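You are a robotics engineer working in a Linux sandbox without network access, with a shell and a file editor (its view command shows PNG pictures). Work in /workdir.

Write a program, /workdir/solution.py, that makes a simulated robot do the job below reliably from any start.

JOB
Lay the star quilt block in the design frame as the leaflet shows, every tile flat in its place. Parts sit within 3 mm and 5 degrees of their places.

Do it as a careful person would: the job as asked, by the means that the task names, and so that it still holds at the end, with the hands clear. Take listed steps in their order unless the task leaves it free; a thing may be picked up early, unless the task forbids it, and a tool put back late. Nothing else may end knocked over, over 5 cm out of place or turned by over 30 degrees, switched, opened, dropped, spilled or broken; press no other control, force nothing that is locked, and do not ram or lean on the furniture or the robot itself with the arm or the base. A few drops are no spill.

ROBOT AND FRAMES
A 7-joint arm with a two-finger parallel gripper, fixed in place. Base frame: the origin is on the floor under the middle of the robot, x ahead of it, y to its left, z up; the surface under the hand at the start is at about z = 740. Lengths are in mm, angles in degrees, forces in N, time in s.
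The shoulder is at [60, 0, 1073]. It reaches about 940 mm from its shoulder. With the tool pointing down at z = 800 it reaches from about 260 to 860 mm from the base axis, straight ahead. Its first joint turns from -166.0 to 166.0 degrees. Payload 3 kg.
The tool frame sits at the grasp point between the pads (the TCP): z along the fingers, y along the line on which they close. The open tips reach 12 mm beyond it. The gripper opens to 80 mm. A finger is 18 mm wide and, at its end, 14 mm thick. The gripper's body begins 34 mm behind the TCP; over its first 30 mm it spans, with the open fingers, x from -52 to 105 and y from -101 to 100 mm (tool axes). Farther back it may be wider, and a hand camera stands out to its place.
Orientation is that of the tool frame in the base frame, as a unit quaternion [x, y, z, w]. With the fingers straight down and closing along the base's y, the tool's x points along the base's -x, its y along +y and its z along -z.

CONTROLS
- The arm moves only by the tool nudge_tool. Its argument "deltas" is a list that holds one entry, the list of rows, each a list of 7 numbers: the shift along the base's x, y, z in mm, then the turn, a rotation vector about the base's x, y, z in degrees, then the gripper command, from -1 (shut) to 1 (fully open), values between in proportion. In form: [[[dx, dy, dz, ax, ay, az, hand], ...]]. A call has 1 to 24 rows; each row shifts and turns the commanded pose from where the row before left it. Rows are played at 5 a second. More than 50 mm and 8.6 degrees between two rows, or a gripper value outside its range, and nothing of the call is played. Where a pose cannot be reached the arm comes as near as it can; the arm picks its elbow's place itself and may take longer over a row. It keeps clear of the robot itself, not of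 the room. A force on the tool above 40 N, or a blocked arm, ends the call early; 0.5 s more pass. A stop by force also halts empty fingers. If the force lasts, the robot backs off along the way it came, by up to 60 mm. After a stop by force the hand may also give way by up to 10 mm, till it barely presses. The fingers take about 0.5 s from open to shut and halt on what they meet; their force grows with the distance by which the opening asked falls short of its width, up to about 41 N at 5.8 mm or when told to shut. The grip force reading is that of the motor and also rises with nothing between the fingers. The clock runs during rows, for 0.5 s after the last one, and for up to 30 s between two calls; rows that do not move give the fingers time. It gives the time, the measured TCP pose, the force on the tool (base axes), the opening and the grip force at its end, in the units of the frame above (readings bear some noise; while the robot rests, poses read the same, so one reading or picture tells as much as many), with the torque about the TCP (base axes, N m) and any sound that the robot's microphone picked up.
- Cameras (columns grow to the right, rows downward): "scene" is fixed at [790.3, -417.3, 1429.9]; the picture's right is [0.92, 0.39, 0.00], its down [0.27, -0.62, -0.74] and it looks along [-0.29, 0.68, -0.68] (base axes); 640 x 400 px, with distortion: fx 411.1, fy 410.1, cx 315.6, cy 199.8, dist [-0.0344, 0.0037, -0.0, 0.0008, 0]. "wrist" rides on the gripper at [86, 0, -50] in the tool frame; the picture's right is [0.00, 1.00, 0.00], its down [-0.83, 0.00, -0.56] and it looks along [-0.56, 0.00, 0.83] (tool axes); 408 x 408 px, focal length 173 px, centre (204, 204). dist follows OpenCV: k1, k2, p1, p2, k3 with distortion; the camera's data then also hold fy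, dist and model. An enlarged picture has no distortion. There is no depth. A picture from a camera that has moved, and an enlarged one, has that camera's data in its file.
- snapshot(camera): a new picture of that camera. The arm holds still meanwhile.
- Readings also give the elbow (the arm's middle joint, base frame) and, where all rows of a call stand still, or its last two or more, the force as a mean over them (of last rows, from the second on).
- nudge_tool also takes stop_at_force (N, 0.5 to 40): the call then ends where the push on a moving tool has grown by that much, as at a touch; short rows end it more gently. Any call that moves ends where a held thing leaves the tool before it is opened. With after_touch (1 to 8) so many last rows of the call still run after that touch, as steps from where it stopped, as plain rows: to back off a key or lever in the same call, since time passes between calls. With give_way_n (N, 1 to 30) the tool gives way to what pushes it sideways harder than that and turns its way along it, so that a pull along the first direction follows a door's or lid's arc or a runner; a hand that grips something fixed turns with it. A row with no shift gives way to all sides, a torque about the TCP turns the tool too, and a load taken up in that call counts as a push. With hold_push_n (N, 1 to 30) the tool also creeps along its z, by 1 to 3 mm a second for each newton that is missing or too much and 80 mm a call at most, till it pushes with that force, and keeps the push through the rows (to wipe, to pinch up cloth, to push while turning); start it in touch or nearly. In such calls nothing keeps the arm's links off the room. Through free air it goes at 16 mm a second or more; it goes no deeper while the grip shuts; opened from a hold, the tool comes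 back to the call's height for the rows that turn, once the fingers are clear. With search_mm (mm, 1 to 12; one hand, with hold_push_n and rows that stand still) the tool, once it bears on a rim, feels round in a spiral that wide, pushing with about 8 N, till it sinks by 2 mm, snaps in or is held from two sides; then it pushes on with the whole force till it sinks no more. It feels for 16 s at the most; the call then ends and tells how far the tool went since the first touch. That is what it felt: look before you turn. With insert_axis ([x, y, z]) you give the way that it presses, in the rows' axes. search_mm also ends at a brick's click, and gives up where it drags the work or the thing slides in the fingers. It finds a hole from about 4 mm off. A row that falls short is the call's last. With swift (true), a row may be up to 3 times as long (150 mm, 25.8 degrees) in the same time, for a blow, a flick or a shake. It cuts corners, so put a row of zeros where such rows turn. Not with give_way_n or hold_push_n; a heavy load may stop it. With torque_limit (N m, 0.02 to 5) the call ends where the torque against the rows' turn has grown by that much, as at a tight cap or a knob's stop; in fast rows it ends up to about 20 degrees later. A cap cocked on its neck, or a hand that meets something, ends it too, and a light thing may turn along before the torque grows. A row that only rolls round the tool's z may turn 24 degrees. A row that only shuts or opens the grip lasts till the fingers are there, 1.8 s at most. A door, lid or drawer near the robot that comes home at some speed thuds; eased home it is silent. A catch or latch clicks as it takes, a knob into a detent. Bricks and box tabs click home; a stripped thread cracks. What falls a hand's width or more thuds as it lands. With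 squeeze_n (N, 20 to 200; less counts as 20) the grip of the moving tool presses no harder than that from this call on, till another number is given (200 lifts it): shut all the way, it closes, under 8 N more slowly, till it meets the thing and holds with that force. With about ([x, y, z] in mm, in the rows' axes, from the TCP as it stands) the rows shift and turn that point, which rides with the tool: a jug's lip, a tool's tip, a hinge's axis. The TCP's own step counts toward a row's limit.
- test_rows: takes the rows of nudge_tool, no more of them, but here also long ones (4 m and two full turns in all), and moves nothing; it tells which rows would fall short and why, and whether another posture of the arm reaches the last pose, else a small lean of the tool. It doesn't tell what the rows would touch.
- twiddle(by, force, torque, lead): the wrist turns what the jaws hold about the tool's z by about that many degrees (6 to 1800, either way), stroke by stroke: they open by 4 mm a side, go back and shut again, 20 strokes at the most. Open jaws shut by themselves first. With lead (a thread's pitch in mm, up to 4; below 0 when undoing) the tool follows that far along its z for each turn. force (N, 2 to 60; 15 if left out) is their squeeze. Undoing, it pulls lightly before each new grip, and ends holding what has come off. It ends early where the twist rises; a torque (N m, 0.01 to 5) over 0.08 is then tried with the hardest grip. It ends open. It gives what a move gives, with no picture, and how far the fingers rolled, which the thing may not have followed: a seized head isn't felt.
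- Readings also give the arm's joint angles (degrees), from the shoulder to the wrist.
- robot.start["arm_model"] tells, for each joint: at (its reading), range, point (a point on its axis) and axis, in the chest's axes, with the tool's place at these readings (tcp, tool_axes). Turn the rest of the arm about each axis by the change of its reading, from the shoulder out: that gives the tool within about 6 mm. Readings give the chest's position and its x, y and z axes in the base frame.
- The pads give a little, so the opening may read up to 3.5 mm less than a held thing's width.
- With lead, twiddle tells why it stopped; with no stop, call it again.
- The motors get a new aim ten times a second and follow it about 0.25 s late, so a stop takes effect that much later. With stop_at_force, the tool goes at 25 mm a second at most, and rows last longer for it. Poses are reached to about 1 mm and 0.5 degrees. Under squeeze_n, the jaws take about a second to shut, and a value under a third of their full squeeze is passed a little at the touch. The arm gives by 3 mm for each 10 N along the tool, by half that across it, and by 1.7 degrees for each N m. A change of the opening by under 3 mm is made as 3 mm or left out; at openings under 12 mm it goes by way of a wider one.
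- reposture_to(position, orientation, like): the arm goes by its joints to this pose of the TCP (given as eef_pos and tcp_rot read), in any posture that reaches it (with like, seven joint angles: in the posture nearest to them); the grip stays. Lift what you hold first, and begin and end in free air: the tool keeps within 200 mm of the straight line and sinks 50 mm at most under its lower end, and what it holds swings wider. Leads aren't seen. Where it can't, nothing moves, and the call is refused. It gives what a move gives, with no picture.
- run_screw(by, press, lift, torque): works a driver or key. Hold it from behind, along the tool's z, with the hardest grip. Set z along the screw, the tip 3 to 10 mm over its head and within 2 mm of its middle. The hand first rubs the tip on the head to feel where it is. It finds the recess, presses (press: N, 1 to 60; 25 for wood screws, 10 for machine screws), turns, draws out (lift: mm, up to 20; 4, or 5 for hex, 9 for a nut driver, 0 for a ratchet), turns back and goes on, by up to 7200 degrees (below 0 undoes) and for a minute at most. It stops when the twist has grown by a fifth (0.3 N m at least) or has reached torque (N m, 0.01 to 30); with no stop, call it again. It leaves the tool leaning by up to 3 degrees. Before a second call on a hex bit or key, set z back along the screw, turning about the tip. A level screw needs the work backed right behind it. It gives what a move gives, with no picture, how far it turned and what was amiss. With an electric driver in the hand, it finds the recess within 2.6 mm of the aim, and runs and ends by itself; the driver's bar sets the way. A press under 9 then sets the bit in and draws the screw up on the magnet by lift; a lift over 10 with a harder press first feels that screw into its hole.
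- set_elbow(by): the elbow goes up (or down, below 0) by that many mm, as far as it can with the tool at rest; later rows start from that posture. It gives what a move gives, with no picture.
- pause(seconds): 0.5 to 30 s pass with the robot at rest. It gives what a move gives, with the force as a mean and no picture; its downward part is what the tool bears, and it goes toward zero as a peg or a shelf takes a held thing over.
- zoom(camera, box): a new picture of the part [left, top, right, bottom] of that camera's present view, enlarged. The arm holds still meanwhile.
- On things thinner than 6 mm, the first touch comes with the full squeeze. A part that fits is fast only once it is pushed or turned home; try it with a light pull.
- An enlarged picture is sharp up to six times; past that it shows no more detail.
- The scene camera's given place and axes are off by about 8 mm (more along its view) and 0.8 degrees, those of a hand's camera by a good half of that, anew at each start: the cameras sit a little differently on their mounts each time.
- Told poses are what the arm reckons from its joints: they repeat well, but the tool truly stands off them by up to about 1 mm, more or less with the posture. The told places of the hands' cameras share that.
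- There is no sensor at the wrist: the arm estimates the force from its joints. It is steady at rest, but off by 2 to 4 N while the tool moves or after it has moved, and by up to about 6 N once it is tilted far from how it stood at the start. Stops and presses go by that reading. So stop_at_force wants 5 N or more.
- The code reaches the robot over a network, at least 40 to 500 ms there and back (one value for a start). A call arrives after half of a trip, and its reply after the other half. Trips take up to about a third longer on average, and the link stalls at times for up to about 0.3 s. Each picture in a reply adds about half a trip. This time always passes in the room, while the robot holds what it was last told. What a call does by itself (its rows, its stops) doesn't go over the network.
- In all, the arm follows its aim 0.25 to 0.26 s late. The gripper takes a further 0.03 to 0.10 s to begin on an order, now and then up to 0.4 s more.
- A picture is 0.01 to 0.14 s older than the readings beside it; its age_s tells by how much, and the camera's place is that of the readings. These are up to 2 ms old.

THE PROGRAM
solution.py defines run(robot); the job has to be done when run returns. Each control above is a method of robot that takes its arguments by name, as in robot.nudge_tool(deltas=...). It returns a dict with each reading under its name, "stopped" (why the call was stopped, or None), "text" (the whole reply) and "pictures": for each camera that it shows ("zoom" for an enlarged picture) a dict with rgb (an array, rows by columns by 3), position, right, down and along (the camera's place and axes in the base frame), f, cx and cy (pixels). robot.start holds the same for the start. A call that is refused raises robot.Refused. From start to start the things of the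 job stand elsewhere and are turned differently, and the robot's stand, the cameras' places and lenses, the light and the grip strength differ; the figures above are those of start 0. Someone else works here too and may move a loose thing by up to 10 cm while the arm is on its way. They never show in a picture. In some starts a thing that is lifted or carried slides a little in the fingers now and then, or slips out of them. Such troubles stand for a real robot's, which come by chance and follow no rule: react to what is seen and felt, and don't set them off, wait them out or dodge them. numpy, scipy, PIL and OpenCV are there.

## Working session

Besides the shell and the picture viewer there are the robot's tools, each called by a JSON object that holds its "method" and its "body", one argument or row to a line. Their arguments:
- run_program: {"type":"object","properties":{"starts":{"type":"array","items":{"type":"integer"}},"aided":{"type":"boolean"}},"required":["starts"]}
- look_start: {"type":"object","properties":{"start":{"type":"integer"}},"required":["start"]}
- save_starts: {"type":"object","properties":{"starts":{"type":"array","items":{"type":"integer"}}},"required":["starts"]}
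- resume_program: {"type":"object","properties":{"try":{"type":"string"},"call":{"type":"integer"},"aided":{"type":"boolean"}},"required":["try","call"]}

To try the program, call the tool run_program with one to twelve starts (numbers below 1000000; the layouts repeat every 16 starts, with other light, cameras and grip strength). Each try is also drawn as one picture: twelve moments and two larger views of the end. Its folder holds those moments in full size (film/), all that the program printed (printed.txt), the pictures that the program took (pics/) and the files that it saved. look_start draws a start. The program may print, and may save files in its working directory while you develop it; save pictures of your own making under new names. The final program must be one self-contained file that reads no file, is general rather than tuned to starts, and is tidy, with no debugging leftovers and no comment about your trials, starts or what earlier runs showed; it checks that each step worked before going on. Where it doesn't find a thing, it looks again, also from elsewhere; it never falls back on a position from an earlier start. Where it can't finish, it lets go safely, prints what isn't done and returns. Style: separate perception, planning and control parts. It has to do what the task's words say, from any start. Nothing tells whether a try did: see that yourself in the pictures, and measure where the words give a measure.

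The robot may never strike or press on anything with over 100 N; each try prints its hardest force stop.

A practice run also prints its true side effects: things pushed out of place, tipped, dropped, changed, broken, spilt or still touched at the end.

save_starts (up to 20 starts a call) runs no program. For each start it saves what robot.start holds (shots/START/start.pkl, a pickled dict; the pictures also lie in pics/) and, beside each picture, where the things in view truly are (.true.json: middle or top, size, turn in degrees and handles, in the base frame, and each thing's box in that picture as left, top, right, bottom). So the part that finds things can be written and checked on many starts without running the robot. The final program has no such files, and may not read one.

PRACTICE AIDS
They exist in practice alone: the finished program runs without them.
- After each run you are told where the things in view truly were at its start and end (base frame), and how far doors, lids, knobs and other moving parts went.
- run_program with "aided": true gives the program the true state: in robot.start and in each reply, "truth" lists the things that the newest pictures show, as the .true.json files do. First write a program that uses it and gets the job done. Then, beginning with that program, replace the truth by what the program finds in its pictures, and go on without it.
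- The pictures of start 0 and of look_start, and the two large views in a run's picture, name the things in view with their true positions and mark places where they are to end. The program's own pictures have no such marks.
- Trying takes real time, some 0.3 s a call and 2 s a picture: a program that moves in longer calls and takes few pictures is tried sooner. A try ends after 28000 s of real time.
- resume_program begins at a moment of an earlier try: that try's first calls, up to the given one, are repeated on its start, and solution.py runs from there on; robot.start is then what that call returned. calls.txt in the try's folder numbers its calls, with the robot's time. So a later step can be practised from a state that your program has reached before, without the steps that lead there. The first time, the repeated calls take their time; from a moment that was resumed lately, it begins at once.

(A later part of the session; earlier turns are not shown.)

View /workdir/runs/002_start0/film.png

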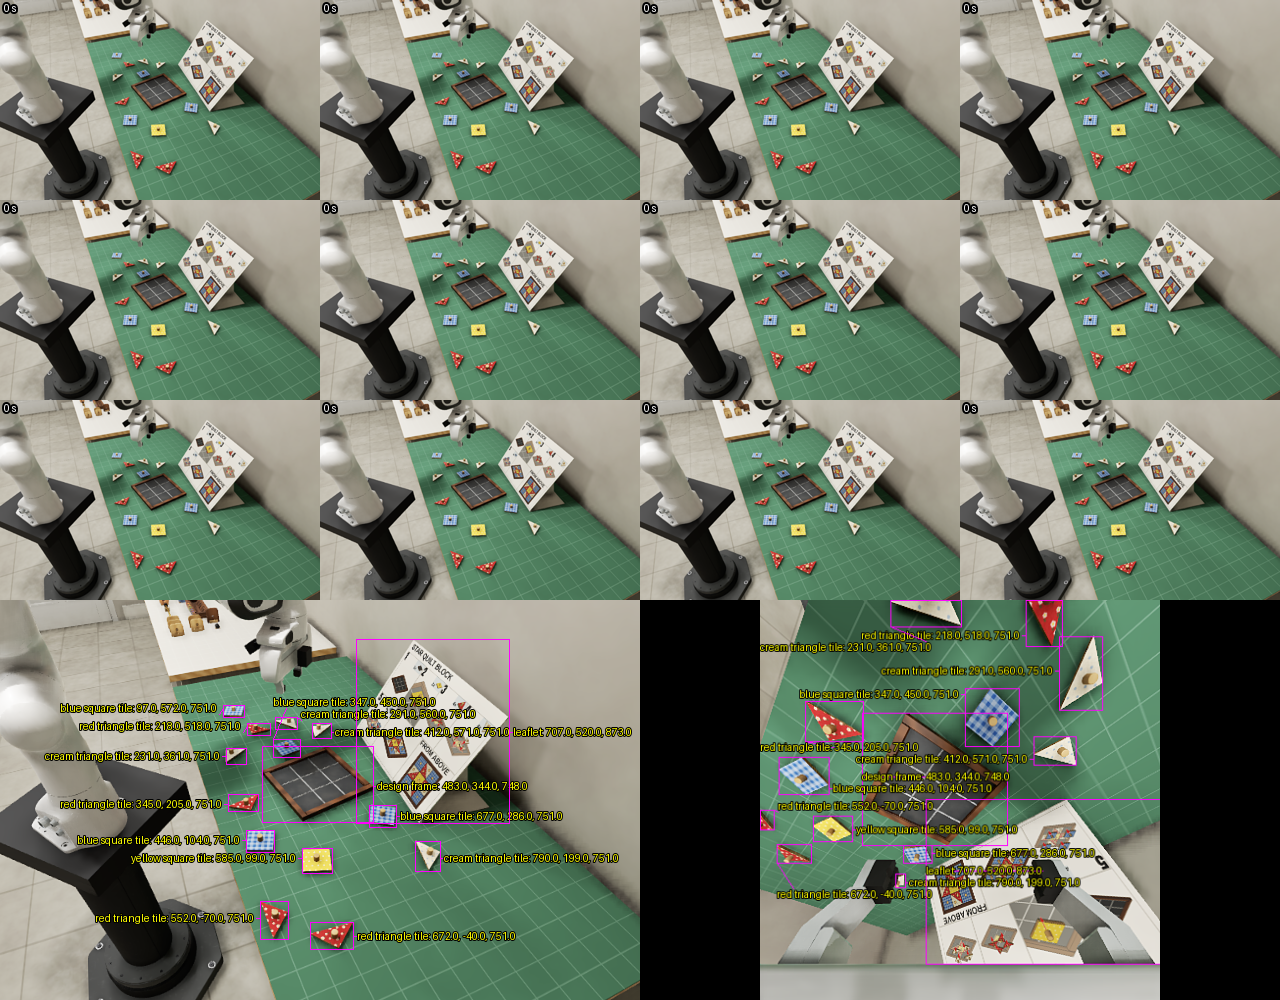

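```bash
cd /workdir; ls -R runs | head -40
cat > solution.py <<'E'
import numpy as np
from PIL import Image
def proj(c,P):
    d=np.array(P)-c['position']
    z=d@c['along']
    return c['cx']+c['f']*(d@c['right'])/z, c['cy']+c['f']*(d@c['down'])/z
def run(robot):
    tr=robot.start['truth']
    f=[t for t in tr if t['name']=='design frame'][0]
    import cv2
    c=robot.start['pictures']['scene']
    # leaflet: largest bright blob adjoining
    a=np.arctan2(f['centre'][1],f['centre'][0])
    L=[t for t in tr if t['name']=='leaflet']
    P=L[0]['centre'] if L else [f['centre'][0]+290*np.cos(a+0.1),f['centre'][1]+290*np.sin(a+0.1),873]
    u,v=proj(c,P)
    r=robot.zoom(camera='scene',box=[int(u-110),int(max(0,v-100)),int(u+110),int(v+100)])
    z=r['pictures']['zoom']
    print({k:(v if k!='rgb' else v.shape) for k,v in z.items()}, r['text'])
    Image.fromarray(z['rgb']).save('leaf.png')
E

```

```text
runs:
002_start0

runs/002_start0:
film
film.png
pics
printed.txt
solution.py

runs/002_start0/film:
00_0s.png
01_0s.png
02_0s.png
03_0s.png
04_0s.png
05_0s.png
06_0s.png
07_0s.png
08_0s.png
09_0s.png
10_0s.png
11_0s.png

runs/002_start0/pics:
000_scene.json
000_scene.png
000_wrist.json
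000_wrist.png
```

{"method": "run_program", "body": {
  "starts": [2,13],
  "aided": true
}}

```text
start 2: the program ran to its end; ended at 0 s after 1 calls; force stops 0; side effects: none; picture: runs/003_start2/film.png
truly, at the start (base frame, mm): design frame middle [452.0, 427.0, 748.0], turned -53.0 degrees; yellow square tile middle [510.0, 237.0, 751.0], turned 143.0 degrees; red triangle tile middle [185.0, 623.0, 751.0], turned 122.0 degrees; red triangle tile middle [755.0, 335.0, 751.0], turned 69.0 degrees; red triangle tile middle [156.0, 734.0, 751.0], turned -104.0 degrees; red triangle tile middle [532.0, 133.0, 751.0], turned 161.0 degrees; cream triangle tile middle [673.0, 381.0, 751.0], turned -147.0 degrees; cream triangle tile middle [319.0, 755.0, 751.0], turned 169.0 degrees; cream triangle tile middle [258.0, 496.0, 751.0], turned -41.0 degrees; cream triangle tile middle [61.0, 636.0, 751.0], turned 0.0 degrees; blue square tile middle [410.0, 628.0, 751.0], turned -44.0 degrees; blue square tile middle [622.0, 224.0, 751.0], turned -147.0 degrees; blue square tile middle [294.0, 345.0, 751.0], turned -127.0 degrees; blue square tile middle [762.0, 83.0, 751.0], turned -109.0 degrees
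truly, at the end (base frame, mm): design frame middle [452.0, 427.0, 748.0], turned -53.0 degrees; yellow square tile middle [510.0, 237.0, 751.0], turned 143.0 degrees; red triangle tile middle [185.0, 623.0, 751.0], turned 122.0 degrees; red triangle tile middle [755.0, 335.0, 751.0], turned 69.0 degrees; red triangle tile middle [156.0, 734.0, 751.0], turned -104.0 degrees; red triangle tile middle [532.0, 133.0, 751.0], turned 161.0 degrees; cream triangle tile middle [673.0, 381.0, 751.0], turned -147.0 degrees; cream triangle tile middle [319.0, 755.0, 751.0], turned 169.0 degrees; cream triangle tile middle [258.0, 496.0, 751.0], turned -41.0 degrees; cream triangle tile middle [61.0, 636.0, 751.0], turned 0.0 degrees; blue square tile middle [410.0, 628.0, 751.0], turned -44.0 degrees; blue square tile middle [622.0, 224.0, 751.0], turned -147.0 degrees; blue square tile middle [294.0, 345.0, 751.0], turned -127.0 degrees; blue square tile middle [762.0, 83.0, 751.0], turned -109.0 degrees
{'position': array([-409.9,  358. , 1437.8]), 'right': array([ 0.1414, -0.99  ,  0.    ]), 'down': array([-0.6332, -0.0904, -0.7687]), 'along': array([ 0.761 ,  0.1087, -0.6396]), 'f': 1076.6, 'cx': 445.7, 'cy': 421.4, 'age_s': 0.039, 'rgb': (397, 640, 3)} 2.08 times; it has an f, cx and cy of its own

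start 13: the program ran to its end; ended at 0 s after 1 calls; force stops 0; side effects: none; picture: runs/003_start13/film.png
truly, at the start (base frame, mm): design frame middle [398.0, 432.0, 748.0], turned -39.0 degrees; yellow square tile middle [569.0, 283.0, 751.0], turned 32.0 degrees; red triangle tile middle [225.0, 271.0, 751.0], turned -135.0 degrees; red triangle tile middle [711.0, 184.0, 751.0], turned 93.0 degrees; red triangle tile middle [201.0, 711.0, 751.0], turned 13.0 degrees; red triangle tile middle [529.0, 28.0, 751.0], turned -55.0 degrees; cream triangle tile middle [530.0, 158.0, 751.0], turned 59.0 degrees; cream triangle tile middle [279.0, 559.0, 751.0], turned 114.0 degrees; cream triangle tile middle [74.0, 500.0, 751.0], turned -42.0 degrees; cream triangle tile middle [28.0, 732.0, 751.0], turned 43.0 degrees; blue square tile middle [330.0, 193.0, 751.0], turned -113.0 degrees; blue square tile middle [472.0, 235.0, 751.0], turned 162.0 degrees; blue square tile middle [158.0, 613.0, 751.0], turned 171.0 degrees; blue square tile middle [661.0, -49.0, 751.0], turned 121.0 degrees
truly, at the end (base frame, mm): design frame middle [398.0, 432.0, 748.0], turned -39.0 degrees; yellow square tile middle [569.0, 283.0, 751.0], turned 32.0 degrees; red triangle tile middle [225.0, 271.0, 751.0], turned -135.0 degrees; red triangle tile middle [711.0, 184.0, 751.0], turned 93.0 degrees; red triangle tile middle [201.0, 711.0, 751.0], turned 13.0 degrees; red triangle tile middle [529.0, 28.0, 751.0], turned -55.0 degrees; cream triangle tile middle [530.0, 158.0, 751.0], turned 59.0 degrees; cream triangle tile middle [279.0, 559.0, 751.0], turned 114.0 degrees; cream triangle tile middle [74.0, 500.0, 751.0], turned -42.0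 degrees; cream triangle tile middle [28.0, 732.0, 751.0], turned 43.0 degrees; blue square tile middle [330.0, 193.0, 751.0], turned -113.0 degrees; blue square tile middle [472.0, 235.0, 751.0], turned 162.0 degrees; blue square tile middle [158.0, 613.0, 751.0], turned 171.0 degrees; blue square tile middle [661.0, -49.0, 751.0], turned 121.0 degrees
{'position': array([-440.4,  443.5, 1535.4]), 'right': array([-0.0476, -0.9989,  0.    ]), 'down': array([-0.7055,  0.0336, -0.7079]), 'along': array([ 0.7071, -0.0337, -0.7063]), 'f': 954.3, 'cx': 540.9, 'cy': 396.4, 'age_s': 0.05, 'rgb': (397, 640, 3)} 1.95 times; it has an f, cx and cy of its own
```

```bash
cd /workdir; python3 -c "
from PIL import Image
W=Image.new('RGB',(1280,1600))
for i,r in enumerate(['003_start2','003_start13']):
    W.paste(Image.open(f'runs/{r}/leaf.png').resize((1280,794),Image.LANCZOS),(0,800*i))
W.save('/tmp/a.png')"; ls runs/003_start2 runs/003_start2/pics; cat runs/003_start2/calls.txt
```

```text
runs/003_start2:
calls.txt
film
film.png
leaf.png
pics
printed.txt
solution.py

runs/003_start2/pics:
000_scene.json
000_scene.png
000_wrist.json
000_wrist.png
001_zoom.json
001_zoom.png
1 0.1 s zoom
```

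View /tmp/a.png

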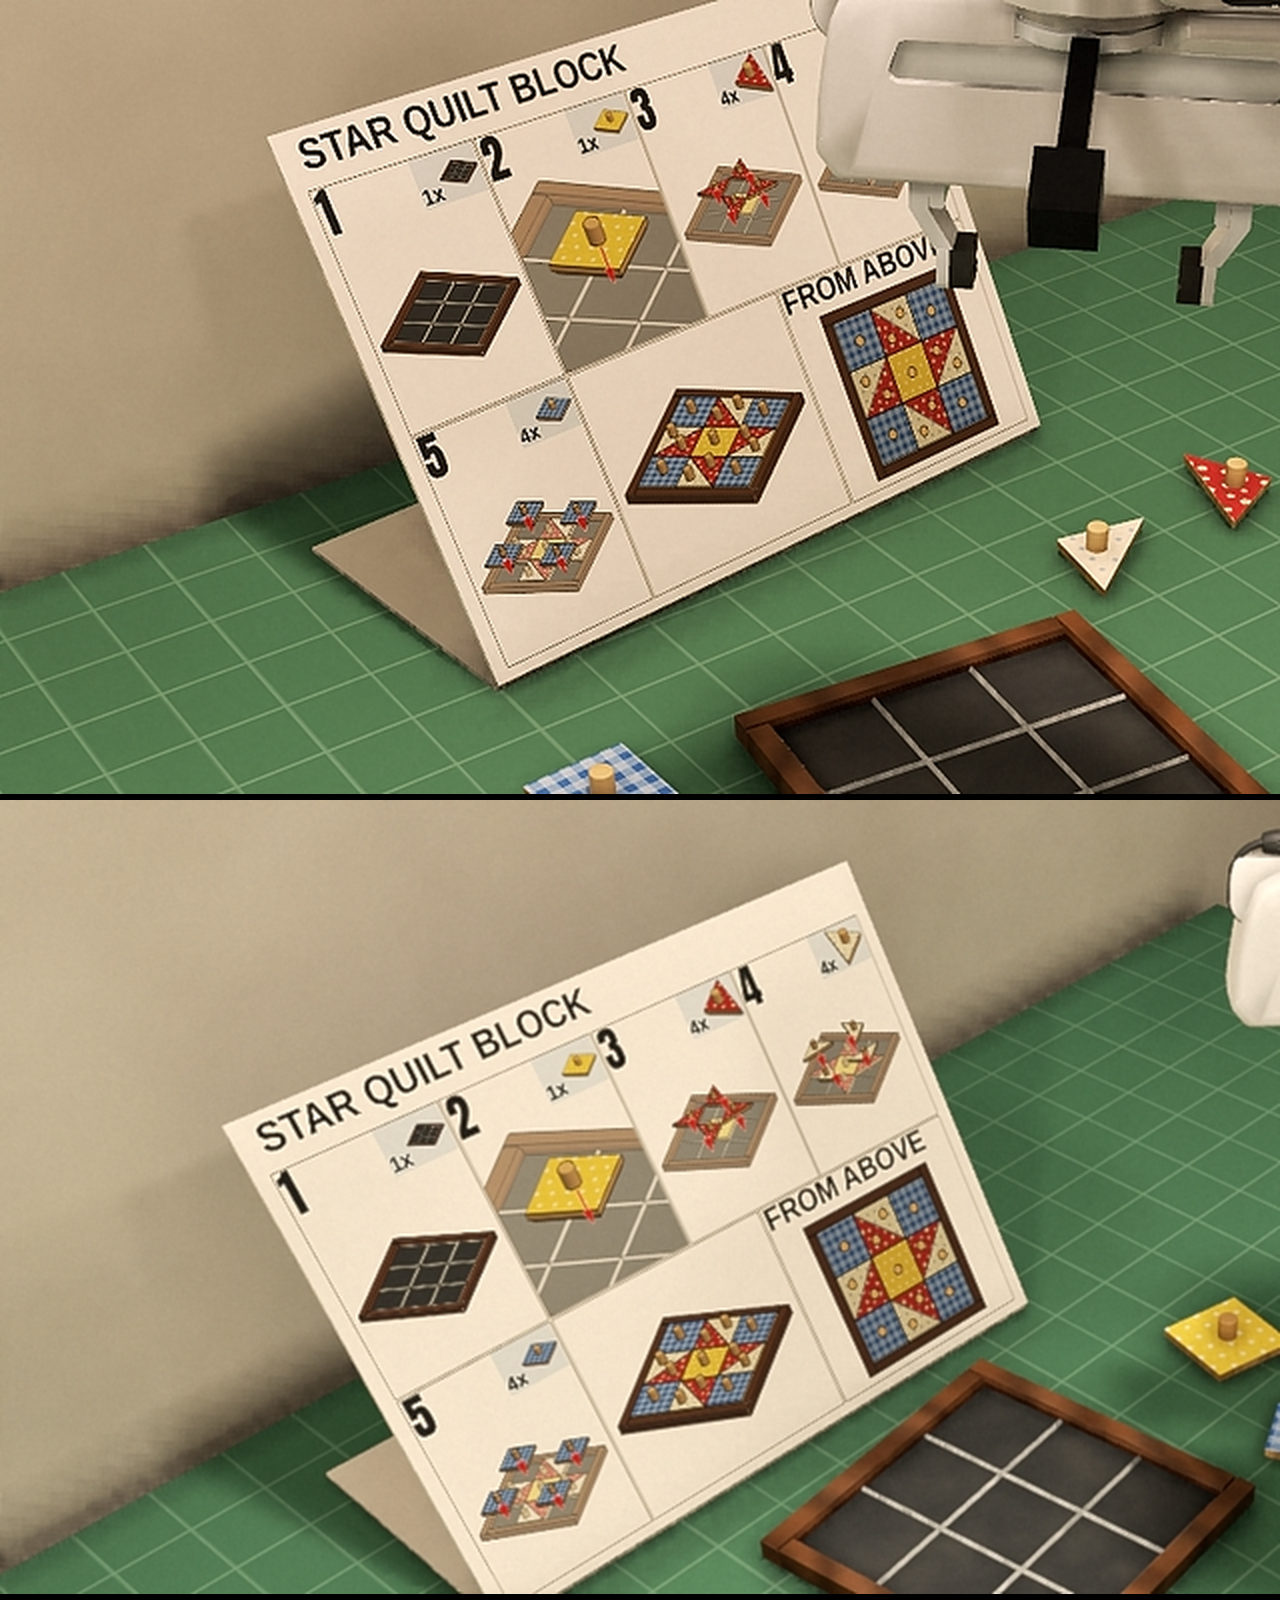

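```bash
cd /workdir; python3 -c "
import pickle,json,numpy as np
for s in range(16):
    d=pickle.load(open(f'shots/{s}/start.pkl','rb'))
    t=json.load(open(f'shots/{s}/pics/000_scene.true.json'))['things']
    sh=np.array(d['arm_model']['point'][0][:2])
    tl=[x for x in t if 'tile' in x['name']]
    r=sorted([int(np.hypot(*(x['centre'][:2]-sh))) for x in tl])
    P=np.array([x['centre'][:2] for x in tl]); D=np.linalg.norm(P[:,None]-P[None],axis=2)+np.eye(len(P))*1e3
    print(s,sh,r,int(np.hypot(*(t[0]['centre'][:2]-sh))),int(D.min()), int(np.linalg.norm(P-t[0]['centre'][:2],axis=1).min()), d['arm_model']['range'][6])
    for f in ['scene','wrist']:
        for x in json.load(open(f'shots/{s}/pics/000_{f}.true.json'))['things']:
            if 'tile' not in x['name'] and 'frame' not in x['name']: print('    ',x['name'],x['centre'],x['size'],x['yaw'])
"

```

```text
0 [60.  0.] [351, 399, 399, 496, 533, 534, 541, 573, 605, 613, 670, 680, 756] 545 84 172 [-209.0, 119.0]
     leaflet [707.0, 520.0, 873.0] [420.0, 193.0, 265.0] -51.0
     leaflet [707.0, 520.0, 873.0] [420.0, 193.0, 265.0] -51.0
1 [60.  0.] [503, 508, 534, 580, 607, 657, 708, 711, 738, 803, 829, 832] 685 94 188 [-209.0, 119.0]
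2 [60.  0.] [416, 490, 508, 534, 604, 635, 636, 706, 718, 721, 740, 771, 798] 579 94 178 [-209.0, 119.0]
3 [60.  0.] [400, 410, 462, 491, 495, 533, 612, 669, 678, 690, 752, 759, 771] 587 89 179 [-209.0, 119.0]
     leaflet [559.0, 726.0, 873.0] [420.0, 193.0, 265.0] -34.0
     leaflet [559.0, 726.0, 873.0] [420.0, 193.0, 265.0] -34.0
4 [60.  0.] [533, 538, 575, 673, 684, 693, 741, 766, 779, 808, 825, 836, 837] 710 102 176 [-209.0, 119.0]
5 [60.  0.] [547, 552, 565, 675, 676, 719, 738, 750, 751, 773, 801, 838, 873] 739 99 193 [-209.0, 119.0]
6 [60.  0.] [484, 504, 566, 611, 622, 709, 724, 760, 760, 765, 831, 884, 889] 693 109 209 [-209.0, 119.0]
7 [60.  0.] [477, 526, 591, 616, 663, 675, 708, 737, 749, 777, 789, 848, 865] 667 90 178 [-209.0, 119.0]
8 [60.  0.] [485, 505, 534, 612, 627, 629, 676, 761, 765, 773, 775, 795, 873] 680 116 178 [-209.0, 119.0]
9 [60.  0.] [499, 507, 522, 532, 619, 650, 655, 682, 709, 750, 782, 788, 795] 652 86 157 [-209.0, 119.0]
10 [60.  0.] [474, 529, 539, 628, 633, 650, 669, 700, 749, 757, 808, 830, 871] 679 97 205 [-209.0, 119.0]
11 [60.  0.] [385, 452, 480, 560, 575, 584, 584, 600, 667, 682, 713, 728, 738] 555 94 207 [-209.0, 119.0]
12 [60.  0.] [474, 487, 494, 517, 608, 637, 643, 696, 697, 759, 776, 800, 840] 609 89 166 [-209.0, 119.0]
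13 [60.  0.] [317, 331, 469, 474, 495, 500, 582, 600, 602, 620, 676, 724, 732] 548 96 174 [-209.0, 119.0]
14 [60.  0.] [578, 603, 618, 670, 673, 748, 748, 749, 760, 770, 784, 803, 890] 749 92 173 [-209.0, 119.0]
15 [60.  0.] [527, 566, 650, 662, 662, 670, 758, 759, 763, 773, 810, 823, 852] 700 92 188 [-209.0, 119.0]
```

```bash
mkdir -p /workdir/dev; cd /workdir; cat > dev/base.py <<'E'
import numpy as np, pickle, time
from scipy.spatial.transform import Rotation as Rot
from PIL import Image
def toolR(yaw,tilt=0):
    # yaw: heading of tool x; tilt>0 leans the fingers toward tool x
    R=Rot.from_euler('z',yaw,degrees=True).as_matrix()@np.diag([1,-1,-1.])
    return R@Rot.from_euler('y',tilt,degrees=True).as_matrix()
class A:
    def __init__(s,robot):
        s.r=robot; s.last=robot.start; s.hand=1; s.log=[]
    @property
    def p(s): return np.array(s.last['eef_pos'])
    @property
    def R(s): return Rot.from_quat(s.last['tcp_rot']).as_matrix()
    def rows(s,p,R,step=45,ast=8,turn=None):
        d=np.array(p)-s.p; w=Rot.from_matrix(R@s.R.T).as_rotvec(degrees=True)
        n=int(max(1,np.ceil(np.linalg.norm(d)/step),np.ceil(np.linalg.norm(w)/ast)))
        return [list(d/n)+list(w/n)+[s.hand]]*n
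    def go(s,p,R=None,hand=None,step=45,**k):
        if hand is not None: s.hand=hand
        rows=s.rows(p,s.R if R is None else R,step)
        for i in range(0,len(rows),24):
            t=time.time()
            s.last=s.r.nudge_tool(deltas=[rows[i:i+24]],**k)
        print('go',np.round(p,1),'->',s.last['eef_pos'],s.last['tcp_rot'],s.last['stopped'],s.last['wrist_force'],s.last['grip_width'],s.last['joint angles'],s.last['clock'],list(s.last.get('pictures',{})),round(time.time()-t,2))
        return s.last
    def shot(s,name,box=None,cam='wrist'):
        t=time.time()
        r=s.r.zoom(camera=cam,box=box) if box else s.r.snapshot(camera=cam)
        c=r['pictures']['zoom' if box else cam]
        Image.fromarray(c['rgb']).save(name+'.png')
        s.log.append(dict(name=name,cam=c,p=s.p,R=s.R,truth=r.get('truth')))
        pickle.dump(s.log,open('log.pkl','wb'))
        print('shot',name,c['rgb'].shape,c['f'],c['cx'],c['cy'],c['position'],round(time.time()-t,2),[k for k in r])
        return c
E
cat dev/base.py > solution.py; cat >> solution.py <<'E'
def run(robot):
    a=A(robot)
    tr=robot.start['truth']
    F=np.array(tr[0]['centre'])
    a.go([F[0],F[1],860],toolR(-125))
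    print(a.last['text'])
    a.shot('f0'); a.shot('f0z',[100,100,308,308]); a.shot('f0full',[0,0,408,408])
    a.go([F[0],F[1],790],toolR(-125))
    a.shot('f1'); a.shot('f1z',[60,60,348,348])
    a.go([F[0],F[1],860])
    for i in (2,1):
        T=np.array(tr[i]['centre'])
        a.go([T[0],T[1],860],toolR(180))
        a.go([T[0]+25,T[1],790],toolR(180))
        a.shot(f't{i}a',[134,134,274,274])
        a.go([T[0]+60,T[1],775],toolR(180))
        a.shot(f't{i}b',[104,74,304,274])
        a.go([T[0],T[1],800],toolR(180),hand=-0.2)
        a.shot(f't{i}c',[124,164,284,324])
    a.go([T[0],T[1],763])
    a.shot('g0',[104,164,304,364])
    a.go(a.p,hand=-1)
    print(a.last['text'])
    a.shot('g1',[104,164,304,364])
    a.go(a.p+[0,0,40])
    a.shot('g2',[104,164,304,364])
    a.go(a.p+[0,0,-45],stop_at_force=6)
    print(a.last['text'])
    a.go(a.p,hand=-0.2)
    a.go(a.p+[0,0,80])
    print(robot.test_rows(deltas=[[[400,0,0,0,0,0,1]]]))
E

```

```text
(no output)
```

{"method": "run_program", "body": {
  "starts": [0],
  "aided": true
}}

```text
start 0: the program ran to its end; ended at 23 s after 32 calls; force stops 0; side effects: none; picture: runs/004_start0/film.png
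truly, at the start (base frame, mm): design frame middle [483.0, 344.0, 748.0], turned -35.0 degrees; yellow square tile middle [585.0, 99.0, 751.0], turned -154.0 degrees; red triangle tile middle [345.0, 205.0, 751.0], turned 100.0 degrees; red triangle tile middle [672.0, -40.0, 751.0], turned 84.0 degrees; red triangle tile middle [218.0, 518.0, 751.0], turned 45.0 degrees; red triangle tile middle [552.0, -70.0, 751.0], turned 179.0 degrees; cream triangle tile middle [790.0, 199.0, 751.0], turned 167.0 degrees; cream triangle tile middle [412.0, 571.0, 751.0], turned -59.0 degrees; cream triangle tile middle [231.0, 361.0, 751.0], turned -58.0 degrees; cream triangle tile middle [291.0, 560.0, 751.0], turned -145.0 degrees; blue square tile middle [347.0, 450.0, 751.0], turned 143.0 degrees; blue square tile middle [677.0, 286.0, 751.0], turned -80.0 degrees; blue square tile middle [97.0, 572.0, 751.0], turned 111.0 degrees; blue square tile middle [446.0, 104.0, 751.0], turned 22.0 degrees; leaflet middle [707.0, 520.0, 873.0], turned -51.0 degrees
truly, at the end (base frame, mm): design frame middle [483.0, 344.0, 748.0], turned -35.0 degrees; yellow square tile middle [585.0, 100.0, 752.0], turned -154.0 degrees; red triangle tile middle [345.0, 205.0, 751.0], turned 100.0 degrees; red triangle tile middle [672.0, -40.0, 751.0], turned 84.0 degrees; red triangle tile middle [552.0, -70.0, 751.0], turned 179.0 degrees; cream triangle tile middle [790.0, 199.0, 751.0], turned 167.0 degrees; cream triangle tile middle [231.0, 361.0, 751.0], turned -58.0 degrees; blue square tile middle [677.0, 286.0, 751.0], turned -80.0 degrees; blue square tile middle [97.0, 572.0, 751.0], turned 111.0 degrees; blue square tile middle [446.0, 104.0, 751.0], turned 22.0 degrees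; leaflet middle [707.0, 520.0, 873.0], turned -51.0 degrees
short: row 1 (row 1: the arm is stretched; short by 123.0 mm and 0.0 degrees; no clear posture reaches the last pose from here)', 'would fall short': 'row 1 (row 1: the arm is stretched; short by 123.0 mm and 0.0 degrees; no clear posture reaches the last pose from here)', 'truth': [{'name': 'design frame', 'centre': [483.0, 344.0, 748.0], 'size': [210.0, 210.0, 16.0], 'yaw': -35.0, 'tilt': 0, 'foot_top_z': [740.0, 756.0]}, {'name': 'yellow square tile', 'centre': [585.0, 100.0, 752.0], 'size': [59.0, 59.0, 23.0], 'yaw': -154.0, 'tilt': 0, 'foot_top_z': [740.0, 763.0]}, {'name': 'red triangle tile', 'centre': [345.0, 205.0, 751.0], 'size': [59.0, 59.0, 23.0], 'yaw': 100.0, 'tilt': 0, 'foot_top_z': [740.0, 763.0]}, {'name': 'red triangle tile', 'centre': [672.0, -40.0, 751.0], 'size': [59.0, 59.0, 23.0], 'yaw': 84.0, 'tilt': 0, 'foot_top_z': [740.0, 763.0]}, {'name': 'red triangle tile', 'centre': [218.0, 518.0, 751.0], 'size': [59.0, 59.0, 23.0], 'yaw': 45.0, 'tilt': 0, 'foot_top_z': [740.0, 763.0]}, {'name': 'red triangle tile', 'centre': [552.0, -70.0, 751.0], 'size': [59.0, 59.0, 23.0], 'yaw': 179.0, 'tilt': 0, 'foot_top_z': [740.0, 763.0]}, {'name': 'cream triangle tile', 'centre': [790.0, 199.0, 751.0], 'size': [59.0, 59.0, 23.0], 'yaw': 167.0, 'tilt': 0, 'foot_top_z': [740.0, 763.0]}, {'name': 'cream triangle tile', 'centre': [412.0, 571.0, 751.0], 'size': [59.0, 59.0, 23.0], 'yaw': -59.0, 'tilt': 0, 'foot_top_z': [740.0, 763.0]}, {'name': 'cream triangle tile', 'centre': [231.0, 361.0, 751.0], 'size': [59.0, 59.0, 23.0], 'yaw': -58.0, 'tilt': 0, 'foot_top_z': [740.0, 763.0]}, {'name': 'cream triangle tile', 'centre': [291.0, 560.0, 751.0], 'size': [59.0, 59.0, 23.0], 'yaw': -145.0, 'tilt': 0, 'foot_top_z':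 [740.0, 763.0]}, {'name': 'blue square tile', 'centre': [347.0, 450.0, 751.0], 'size': [59.0, 59.0, 23.0], 'yaw': 143.0, 'tilt': 0, 'foot_top_z': [740.0, 763.0]}, {'name': 'blue square tile', 'centre': [677.0, 286.0, 751.0], 'size': [59.0, 59.0, 23.0], 'yaw': -80.0, 'tilt': 0, 'foot_top_z': [740.0, 763.0]}, {'name': 'blue square tile', 'centre': [97.0, 572.0, 751.0], 'size': [59.0, 59.0, 23.0], 'yaw': 111.0, 'tilt': 0, 'foot_top_z': [740.0, 763.0]}, {'name': 'blue square tile', 'centre': [446.0, 104.0, 751.0], 'size': [59.0, 59.0, 23.0], 'yaw': 22.0, 'tilt': 0, 'foot_top_z': [740.0, 763.0]}, {'name': 'leaflet', 'centre': [707.0, 520.0, 873.0], 'size': [420.0, 193.0, 265.0], 'yaw': -51.0, 'tilt': 0, 'foot_top_z': [740.0, 1005.0]}], 'pictures': {}}
```

```bash
cd /workdir/runs/004_start0; cut -c1-330 printed.txt; ls . pics; python3 -c "
from PIL import Image
W=Image.new('RGB',(1640,1240))
for i,n in enumerate(['f0','f0z','f0full','f1','f1z']):
    im=Image.open(n+'.png'); W.paste(im,((i%3)*540,(i//3)*620))
W.save('/tmp/a.png')"
```

```text
go [483. 344. 860.] -> [483.0, 345.0, 860.3] [-0.464, 0.886, 0.0, -0.002] None [-0.2, 0.5, -1.0] 80.1 [38.1, 18.9, 1.1, 128.1, -0.5, 33.2, -15.8] 2.0 [] 10.58
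clock: 2.0
eef_pos: [483.0, 345.0, 860.3]
tcp_rot: [-0.464, 0.886, 0.0, -0.002]
wrist_force: [-0.2, 0.5, -1.0]
wrist_torque: [-0.29, 0.07, -0.17]
grip_width: 80.1
finger_force: 0.1
joint angles: [38.1, 18.9, 1.1, 128.1, -0.5, 33.2, -15.8]
elbow: [201.0, 112.9, 1344.9]
joints allow a turn about the tool's z of: [170.0, -230.0]
chest position: [-0.1, -0.2, 1073.2]
chest axes: [[1.0, 0.0, 0.0], [0.0, 1.0, 0.0], [0.0, 0.0, 1.0]]
shot f0 (408, 408, 3) 173.3 204.0 204.0 [434.1 273.2 911.5] 1.6 ['stopped', 'text', 'taken', 'truth', 'pictures']
shot f0z (408, 408, 3) 339.9 204.0 204.0 [433.8 273.1 911.3] 2.25 ['stopped', 'text', '1.96 times; it has an f, cx and cy of its own', 'truth', 'pictures']
shot f0full (408, 408, 3) 173.3 204.0 204.0 [433.6 273.5 911.4] 1.87 ['stopped', 'text', '1.00 times; it has an f, cx and cy of its own', 'truth', 'pictures']
go [483. 344. 790.] -> [483.3, 343.2, 789.2] [-0.458, 0.889, -0.001, 0.001] None [-0.4, 0.7, -1.0] 80.1 [38.2, 28.4, 0.7, 127.2, -1.3, 24.4, -14.4] 3.5 [] 5.61
shot f1 (408, 408, 3) 173.3 204.0 204.0 [432.6 272.1 840.5] 1.68 ['stopped', 'text', 'taken', 'truth', 'pictures']
shot f1z (408, 408, 3) 245.5 204.0 204.0 [432.7 272.2 840.7] 1.96 ['stopped', 'text', '1.42 times; it has an f, cx and cy of its own', 'truth', 'pictures']
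go [483. 344. 860.] -> [481.9, 343.3, 860.8] [-0.458, 0.889, -0.001, 0.002] None [0.0, 2.0, -1.7] 80.1 [37.7, 18.6, 1.4, 128.7, -1.1, 32.6, -14.5] 4.8 [] 5.93
go [345. 205. 860.] -> [345.4, 204.7, 859.8] [0.002, 1.0, 0.002, 0.002] None [0.6, 2.3, -2.4] 80.1 [39.0, -6.1, -3.6, 165.3, -0.7, 20.4, 36.3] 6.8 [] 11.15
go [370. 205. 790.] -> [369.5, 205.9, 789.8] [-0.005, 1.0, 0.001, -0.002] None [-0.5, 1.6, -0.2] 80.1 [36.8, 12.0, -2.2, 159.6, 4.5, 8.5, 29.6] 7.8 [] 6.46
shot t2a (408, 408, 3) 505.0 204.0 204.0 [283.7 204.  841.1] 1.44 ['stopped', 'text', '2.91 times; it has an f, cx and cy of its own', 'truth', 'pictures']
go [405. 205. 775.] -> [406.0, 204.5, 774.6] [0.002, 1.0, -0.003, 0.0] None [-0.6, -0.4, -2.5] 80.1 [35.0, 17.8, -3.2, 153.5, 4.2, 8.9, 28.0] 8.7 [] 5.0
shot t2b (408, 408, 3) 353.5 204.0 265.2 [319.6 204.6 825.5] 1.46 ['stopped', 'text', '2.04 times; it has an f, cx and cy of its own', 'truth', 'pictures']
go [345. 205. 800.] -> [343.7, 205.3, 800.1] [0.002, 1.0, 0.001, 0.001] None [-0.4, 1.2, -1.9] 31.8 [40.0, 7.8, -3.2, 163.9, 3.5, 8.2, 33.5] 9.9 [] 4.6
shot t2c (408, 408, 3) 441.9 204.0 102.0 [258.  204.6 851.4] 1.5 ['stopped', 'text', '2.55 times; it has an f, cx and cy of its own', 'truth', 'pictures']
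go [585.  99. 860.] -> [586.2, 98.6, 860.5] [-0.003, 1.0, -0.002, -0.003] None [-2.8, 1.8, -1.8] 31.8 [23.5, 18.1, -12.5, 130.1, 6.8, 32.7, 5.5] 12.0 [] 10.21
go [610.  99. 790.] -> [610.3, 99.1, 789.9] [0.001, 1.0, 0.003, -0.001] None [-0.3, 0.8, -0.9] 31.8 [20.2, 30.3, -9.2, 124.0, 11.2, 26.5, 2.4] 13.0 [] 6.15
shot t1a (408, 408, 3) 505.0 204.0 204.0 [523.8  98.5 840.8] 1.57 ['stopped', 'text', '2.91 times; it has an f, cx and cy of its own', 'truth', 'pictures']
go [645.  99. 775.] -> [644.9, 99.6, 775.6] [0.001, 1.0, -0.001, 0.001] None [0.1, 0.5, -2.6] 31.8 [19.2, 36.1, -9.0, 116.1, 10.8, 28.5, 2.5] 13.9 [] 4.81
shot t1b (408, 408, 3) 353.5 204.0 265.2 [558.5  98.9 825.9] 1.34 ['stopped', 'text', '2.04 times; it has an f, cx and cy of its own', 'truth', 'pictures']
go [585.  99. 800.] -> [584.6, 98.3, 800.2] [0.001, 1.0, -0.001, 0.004] None [0.3, 1.5, -1.5] 31.8 [21.6, 26.0, -9.8, 129.9, 10.1, 24.3, 3.7] 15.1 [] 5.99
shot t1c (408, 408, 3) 441.9 204.0 102.0 [498.1  98.  850.4] 1.34 ['stopped', 'text', '2.55 times; it has an f, cx and cy of its own', 'truth', 'pictures']
go [585.  99. 763.] -> [585.3, 99.7, 763.2] [0.001, 1.0, -0.001, 0.003] None [0.0, 0.2, -1.3] 31.8 [20.2, 31.6, -8.0, 128.1, 11.5, 20.7, 2.7] 16.1 [] 4.89
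shot g0 (408, 408, 3) 353.5 204.0 81.6 [498.7  99.3 813.7] 1.45 ['stopped', 'text', '2.04 times; it has an f, cx and cy of its own', 'truth', 'pictures']
go [585.3  99.7 763.2] -> [584.8, 99.6, 762.9] [0.001, 1.0, -0.001, 0.002] None [0.5, 0.2, -1.4] 11.9 [20.2, 31.6, -8.0, 128.2, 11.5, 20.7, 2.7] 17.2 [] 7.0
clock: 17.2
eef_pos: [584.8, 99.6, 762.9]
tcp_rot: [0.001, 1.0, -0.001, 0.002]
wrist_force: [0.5, 0.2, -1.4]
mean force: [0.49, 0.22, -1.4]
wrist_torque: [-0.34, -0.15, 0.02]
grip_width: 11.9
finger_force: 40.8
joint angles: [20.2, 31.6, -8.0, 128.2, 11.5, 20.7, 2.7]
elbow: [284.9, 70.2, 1299.1]
joints allow a turn about the tool's z of: [150.0, -260.0]
chest position: [-0.1, -0.2, 1073.2]
chest axes: [[1.0, 0.0, 0.0], [0.0, 1.0, 0.0], [0.0, 0.0, 1.0]]
shot g1 (408, 408, 3) 353.5 204.0 81.6 [498.6  99.3 813.5] 2.37 ['stopped', 'text', '2.04 times; it has an f, cx and cy of its own', 'truth', 'pictures']
go [584.8  99.6 802.9] -> [585.0, 99.2, 802.9] [0.001, 1.0, -0.001, 0.003] None [-1.8, 0.5, -0.5] 11.9 [21.5, 25.7, -9.8, 129.8, 9.7, 24.9, 4.0] 18.2 [] 6.92
shot g2 (408, 408, 3) 353.5 204.0 81.6 [498.7  98.8 853.4] 1.56 ['stopped', 'text', '2.04 times; it has an f, cx and cy of its own', 'truth', 'pictures']
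go [585.   99.2 757.9] -> [585.4, 99.8, 762.9] [0.001, 1.0, -0.001, 0.003] stopped in row 1: the force on the tool changed by as much as was asked; the commanded pose now lies on the row's line, as far along as the tool got [0.4, -0.3, -0.2] 11.9 [20.0, 31.6, -7.9, 128.1, 11.3, 20.7, 2.8] 21.0 [] 24.06
clock: 21.0
eef_pos: [585.4, 99.8, 762.9]
tcp_rot: [0.001, 1.0, -0.001, 0.003]
wrist_force: [0.4, -0.3, -0.2]
wrist_torque: [-0.27, -0.05, -0.01]
grip_width: 11.9
finger_force: 41.4
joint angles: [20.0, 31.6, -7.9, 128.1, 11.3, 20.7, 2.8]
elbow: [284.9, 70.2, 1299.2]
joints allow a turn about the tool's z of: [150.0, -260.0]
chest position: [-0.1, -0.2, 1073.2]
chest axes: [[1.0, 0.0, 0.0], [0.0, 1.0, 0.0], [0.0, 0.0, 1.0]]
stopped in row 1: the force on the tool changed by as much as was asked; the commanded pose now lies on the row's line, as far along as the tool got
go [585.4  99.8 762.9] -> [585.4, 99.8, 762.9] [0.001, 1.0, -0.001, 0.003] None [0.2, -0.2, -0.2] 31.8 [20.0, 31.6, -7.8, 128.1, 11.3, 20.7, 2.8] 22.0 [] 6.23
go [585.4  99.8 842.9] -> [584.8, 99.2, 842.8] [0.001, 1.0, -0.001, 0.003] None [-0.9, 0.6, -3.4] 31.8 [22.4, 20.1, -11.1, 130.7, 7.4, 29.6, 5.6] 23.1 [] 6.17
{'stopped': None, 'text': 'would fall short: row 1 (row 1: the arm is stretched; short by 123.0 mm and 0.0 degrees; no clear posture reaches the last pose from here)', 'would fall short': 'row 1 (row 1: the arm is stretched; short by 123.0 mm and 0.0 degrees; no clear posture reaches the last pose from here)', 'truth': [{'name':
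.:
calls.txt
f0.png
f0full.png
f0z.png
f1.png
f1z.png
film
film.png
g0.png
g1.png
g2.png
log.pkl
pics
printed.txt
solution.py
t1a.png
t1b.png
t1c.png
t2a.png
t2b.png
t2c.png

pics:
000_scene.json
000_scene.png
000_wrist.json
000_wrist.png
002_wrist.json
002_wrist.png
003_zoom.json
003_zoom.png
004_zoom.json
004_zoom.png
006_wrist.json
006_wrist.png
007_zoom.json
007_zoom.png
012_zoom.json
012_zoom.png
014_zoom.json
014_zoom.png
016_zoom.json
016_zoom.png
020_zoom.json
020_zoom.png
022_zoom.json
022_zoom.png
024_zoom.json
024_zoom.png
026_zoom.json
026_zoom.png
029_zoom.json
029_zoom.png
031_zoom.json
031_zoom.png
```

View /tmp/a.png

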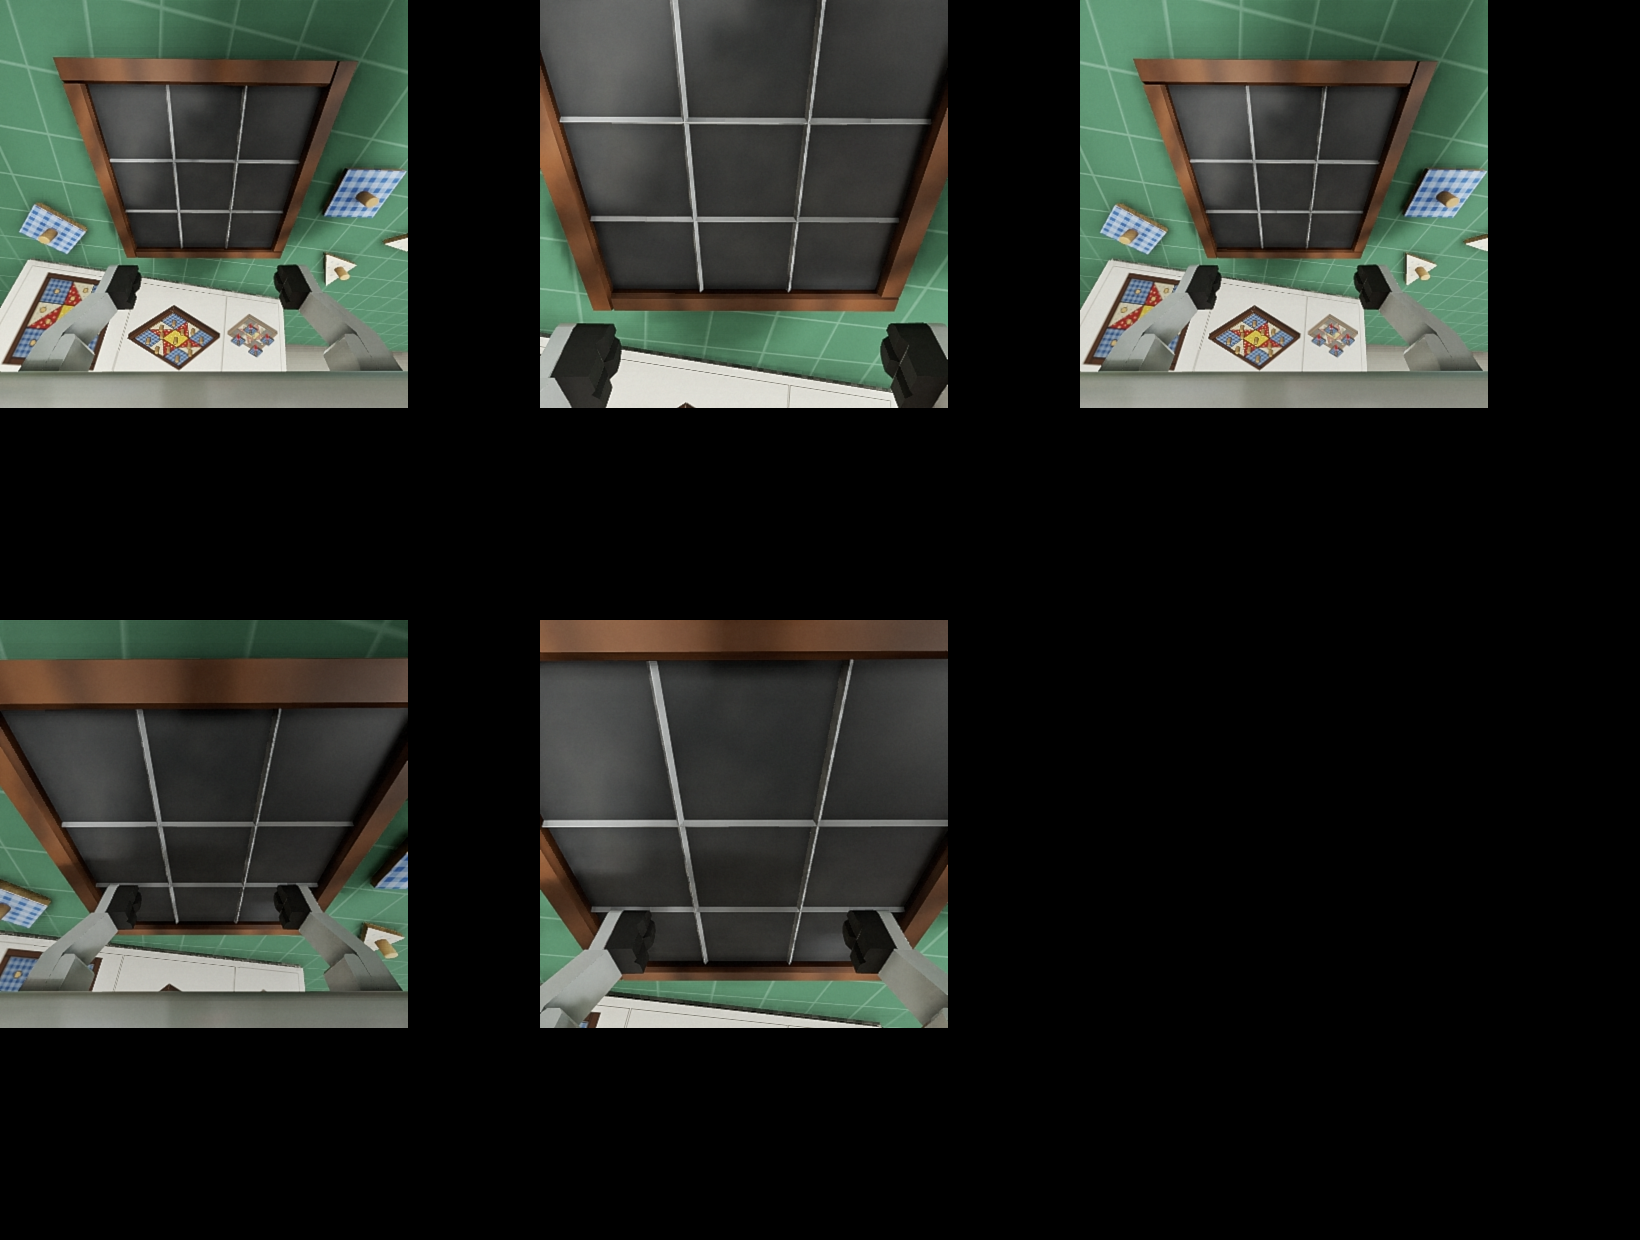

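```bash
cd /workdir/runs/004_start0; python3 -c "
from PIL import Image
W=Image.new('RGB',(1650,1650))
for i,n in enumerate(['t2a','t2b','t2c','t1a','t1b','t1c','g0','g1','g2']):
    im=Image.open(n+'.png').resize((550,550),Image.LANCZOS); W.paste(im,((i%3)*550,(i//3)*550))
W.save('/tmp/a.png')
W=Image.new('RGB',(1632,816))
for i,n in enumerate(['f0z','f1z']):
    im=Image.open(n+'.png').resize((816,816),Image.LANCZOS).point(lambda v:255*(v/255)**0.6); W.paste(im,(i*816,0))
W.save('/tmp/b.png')
"
```

```text
(no output)
```

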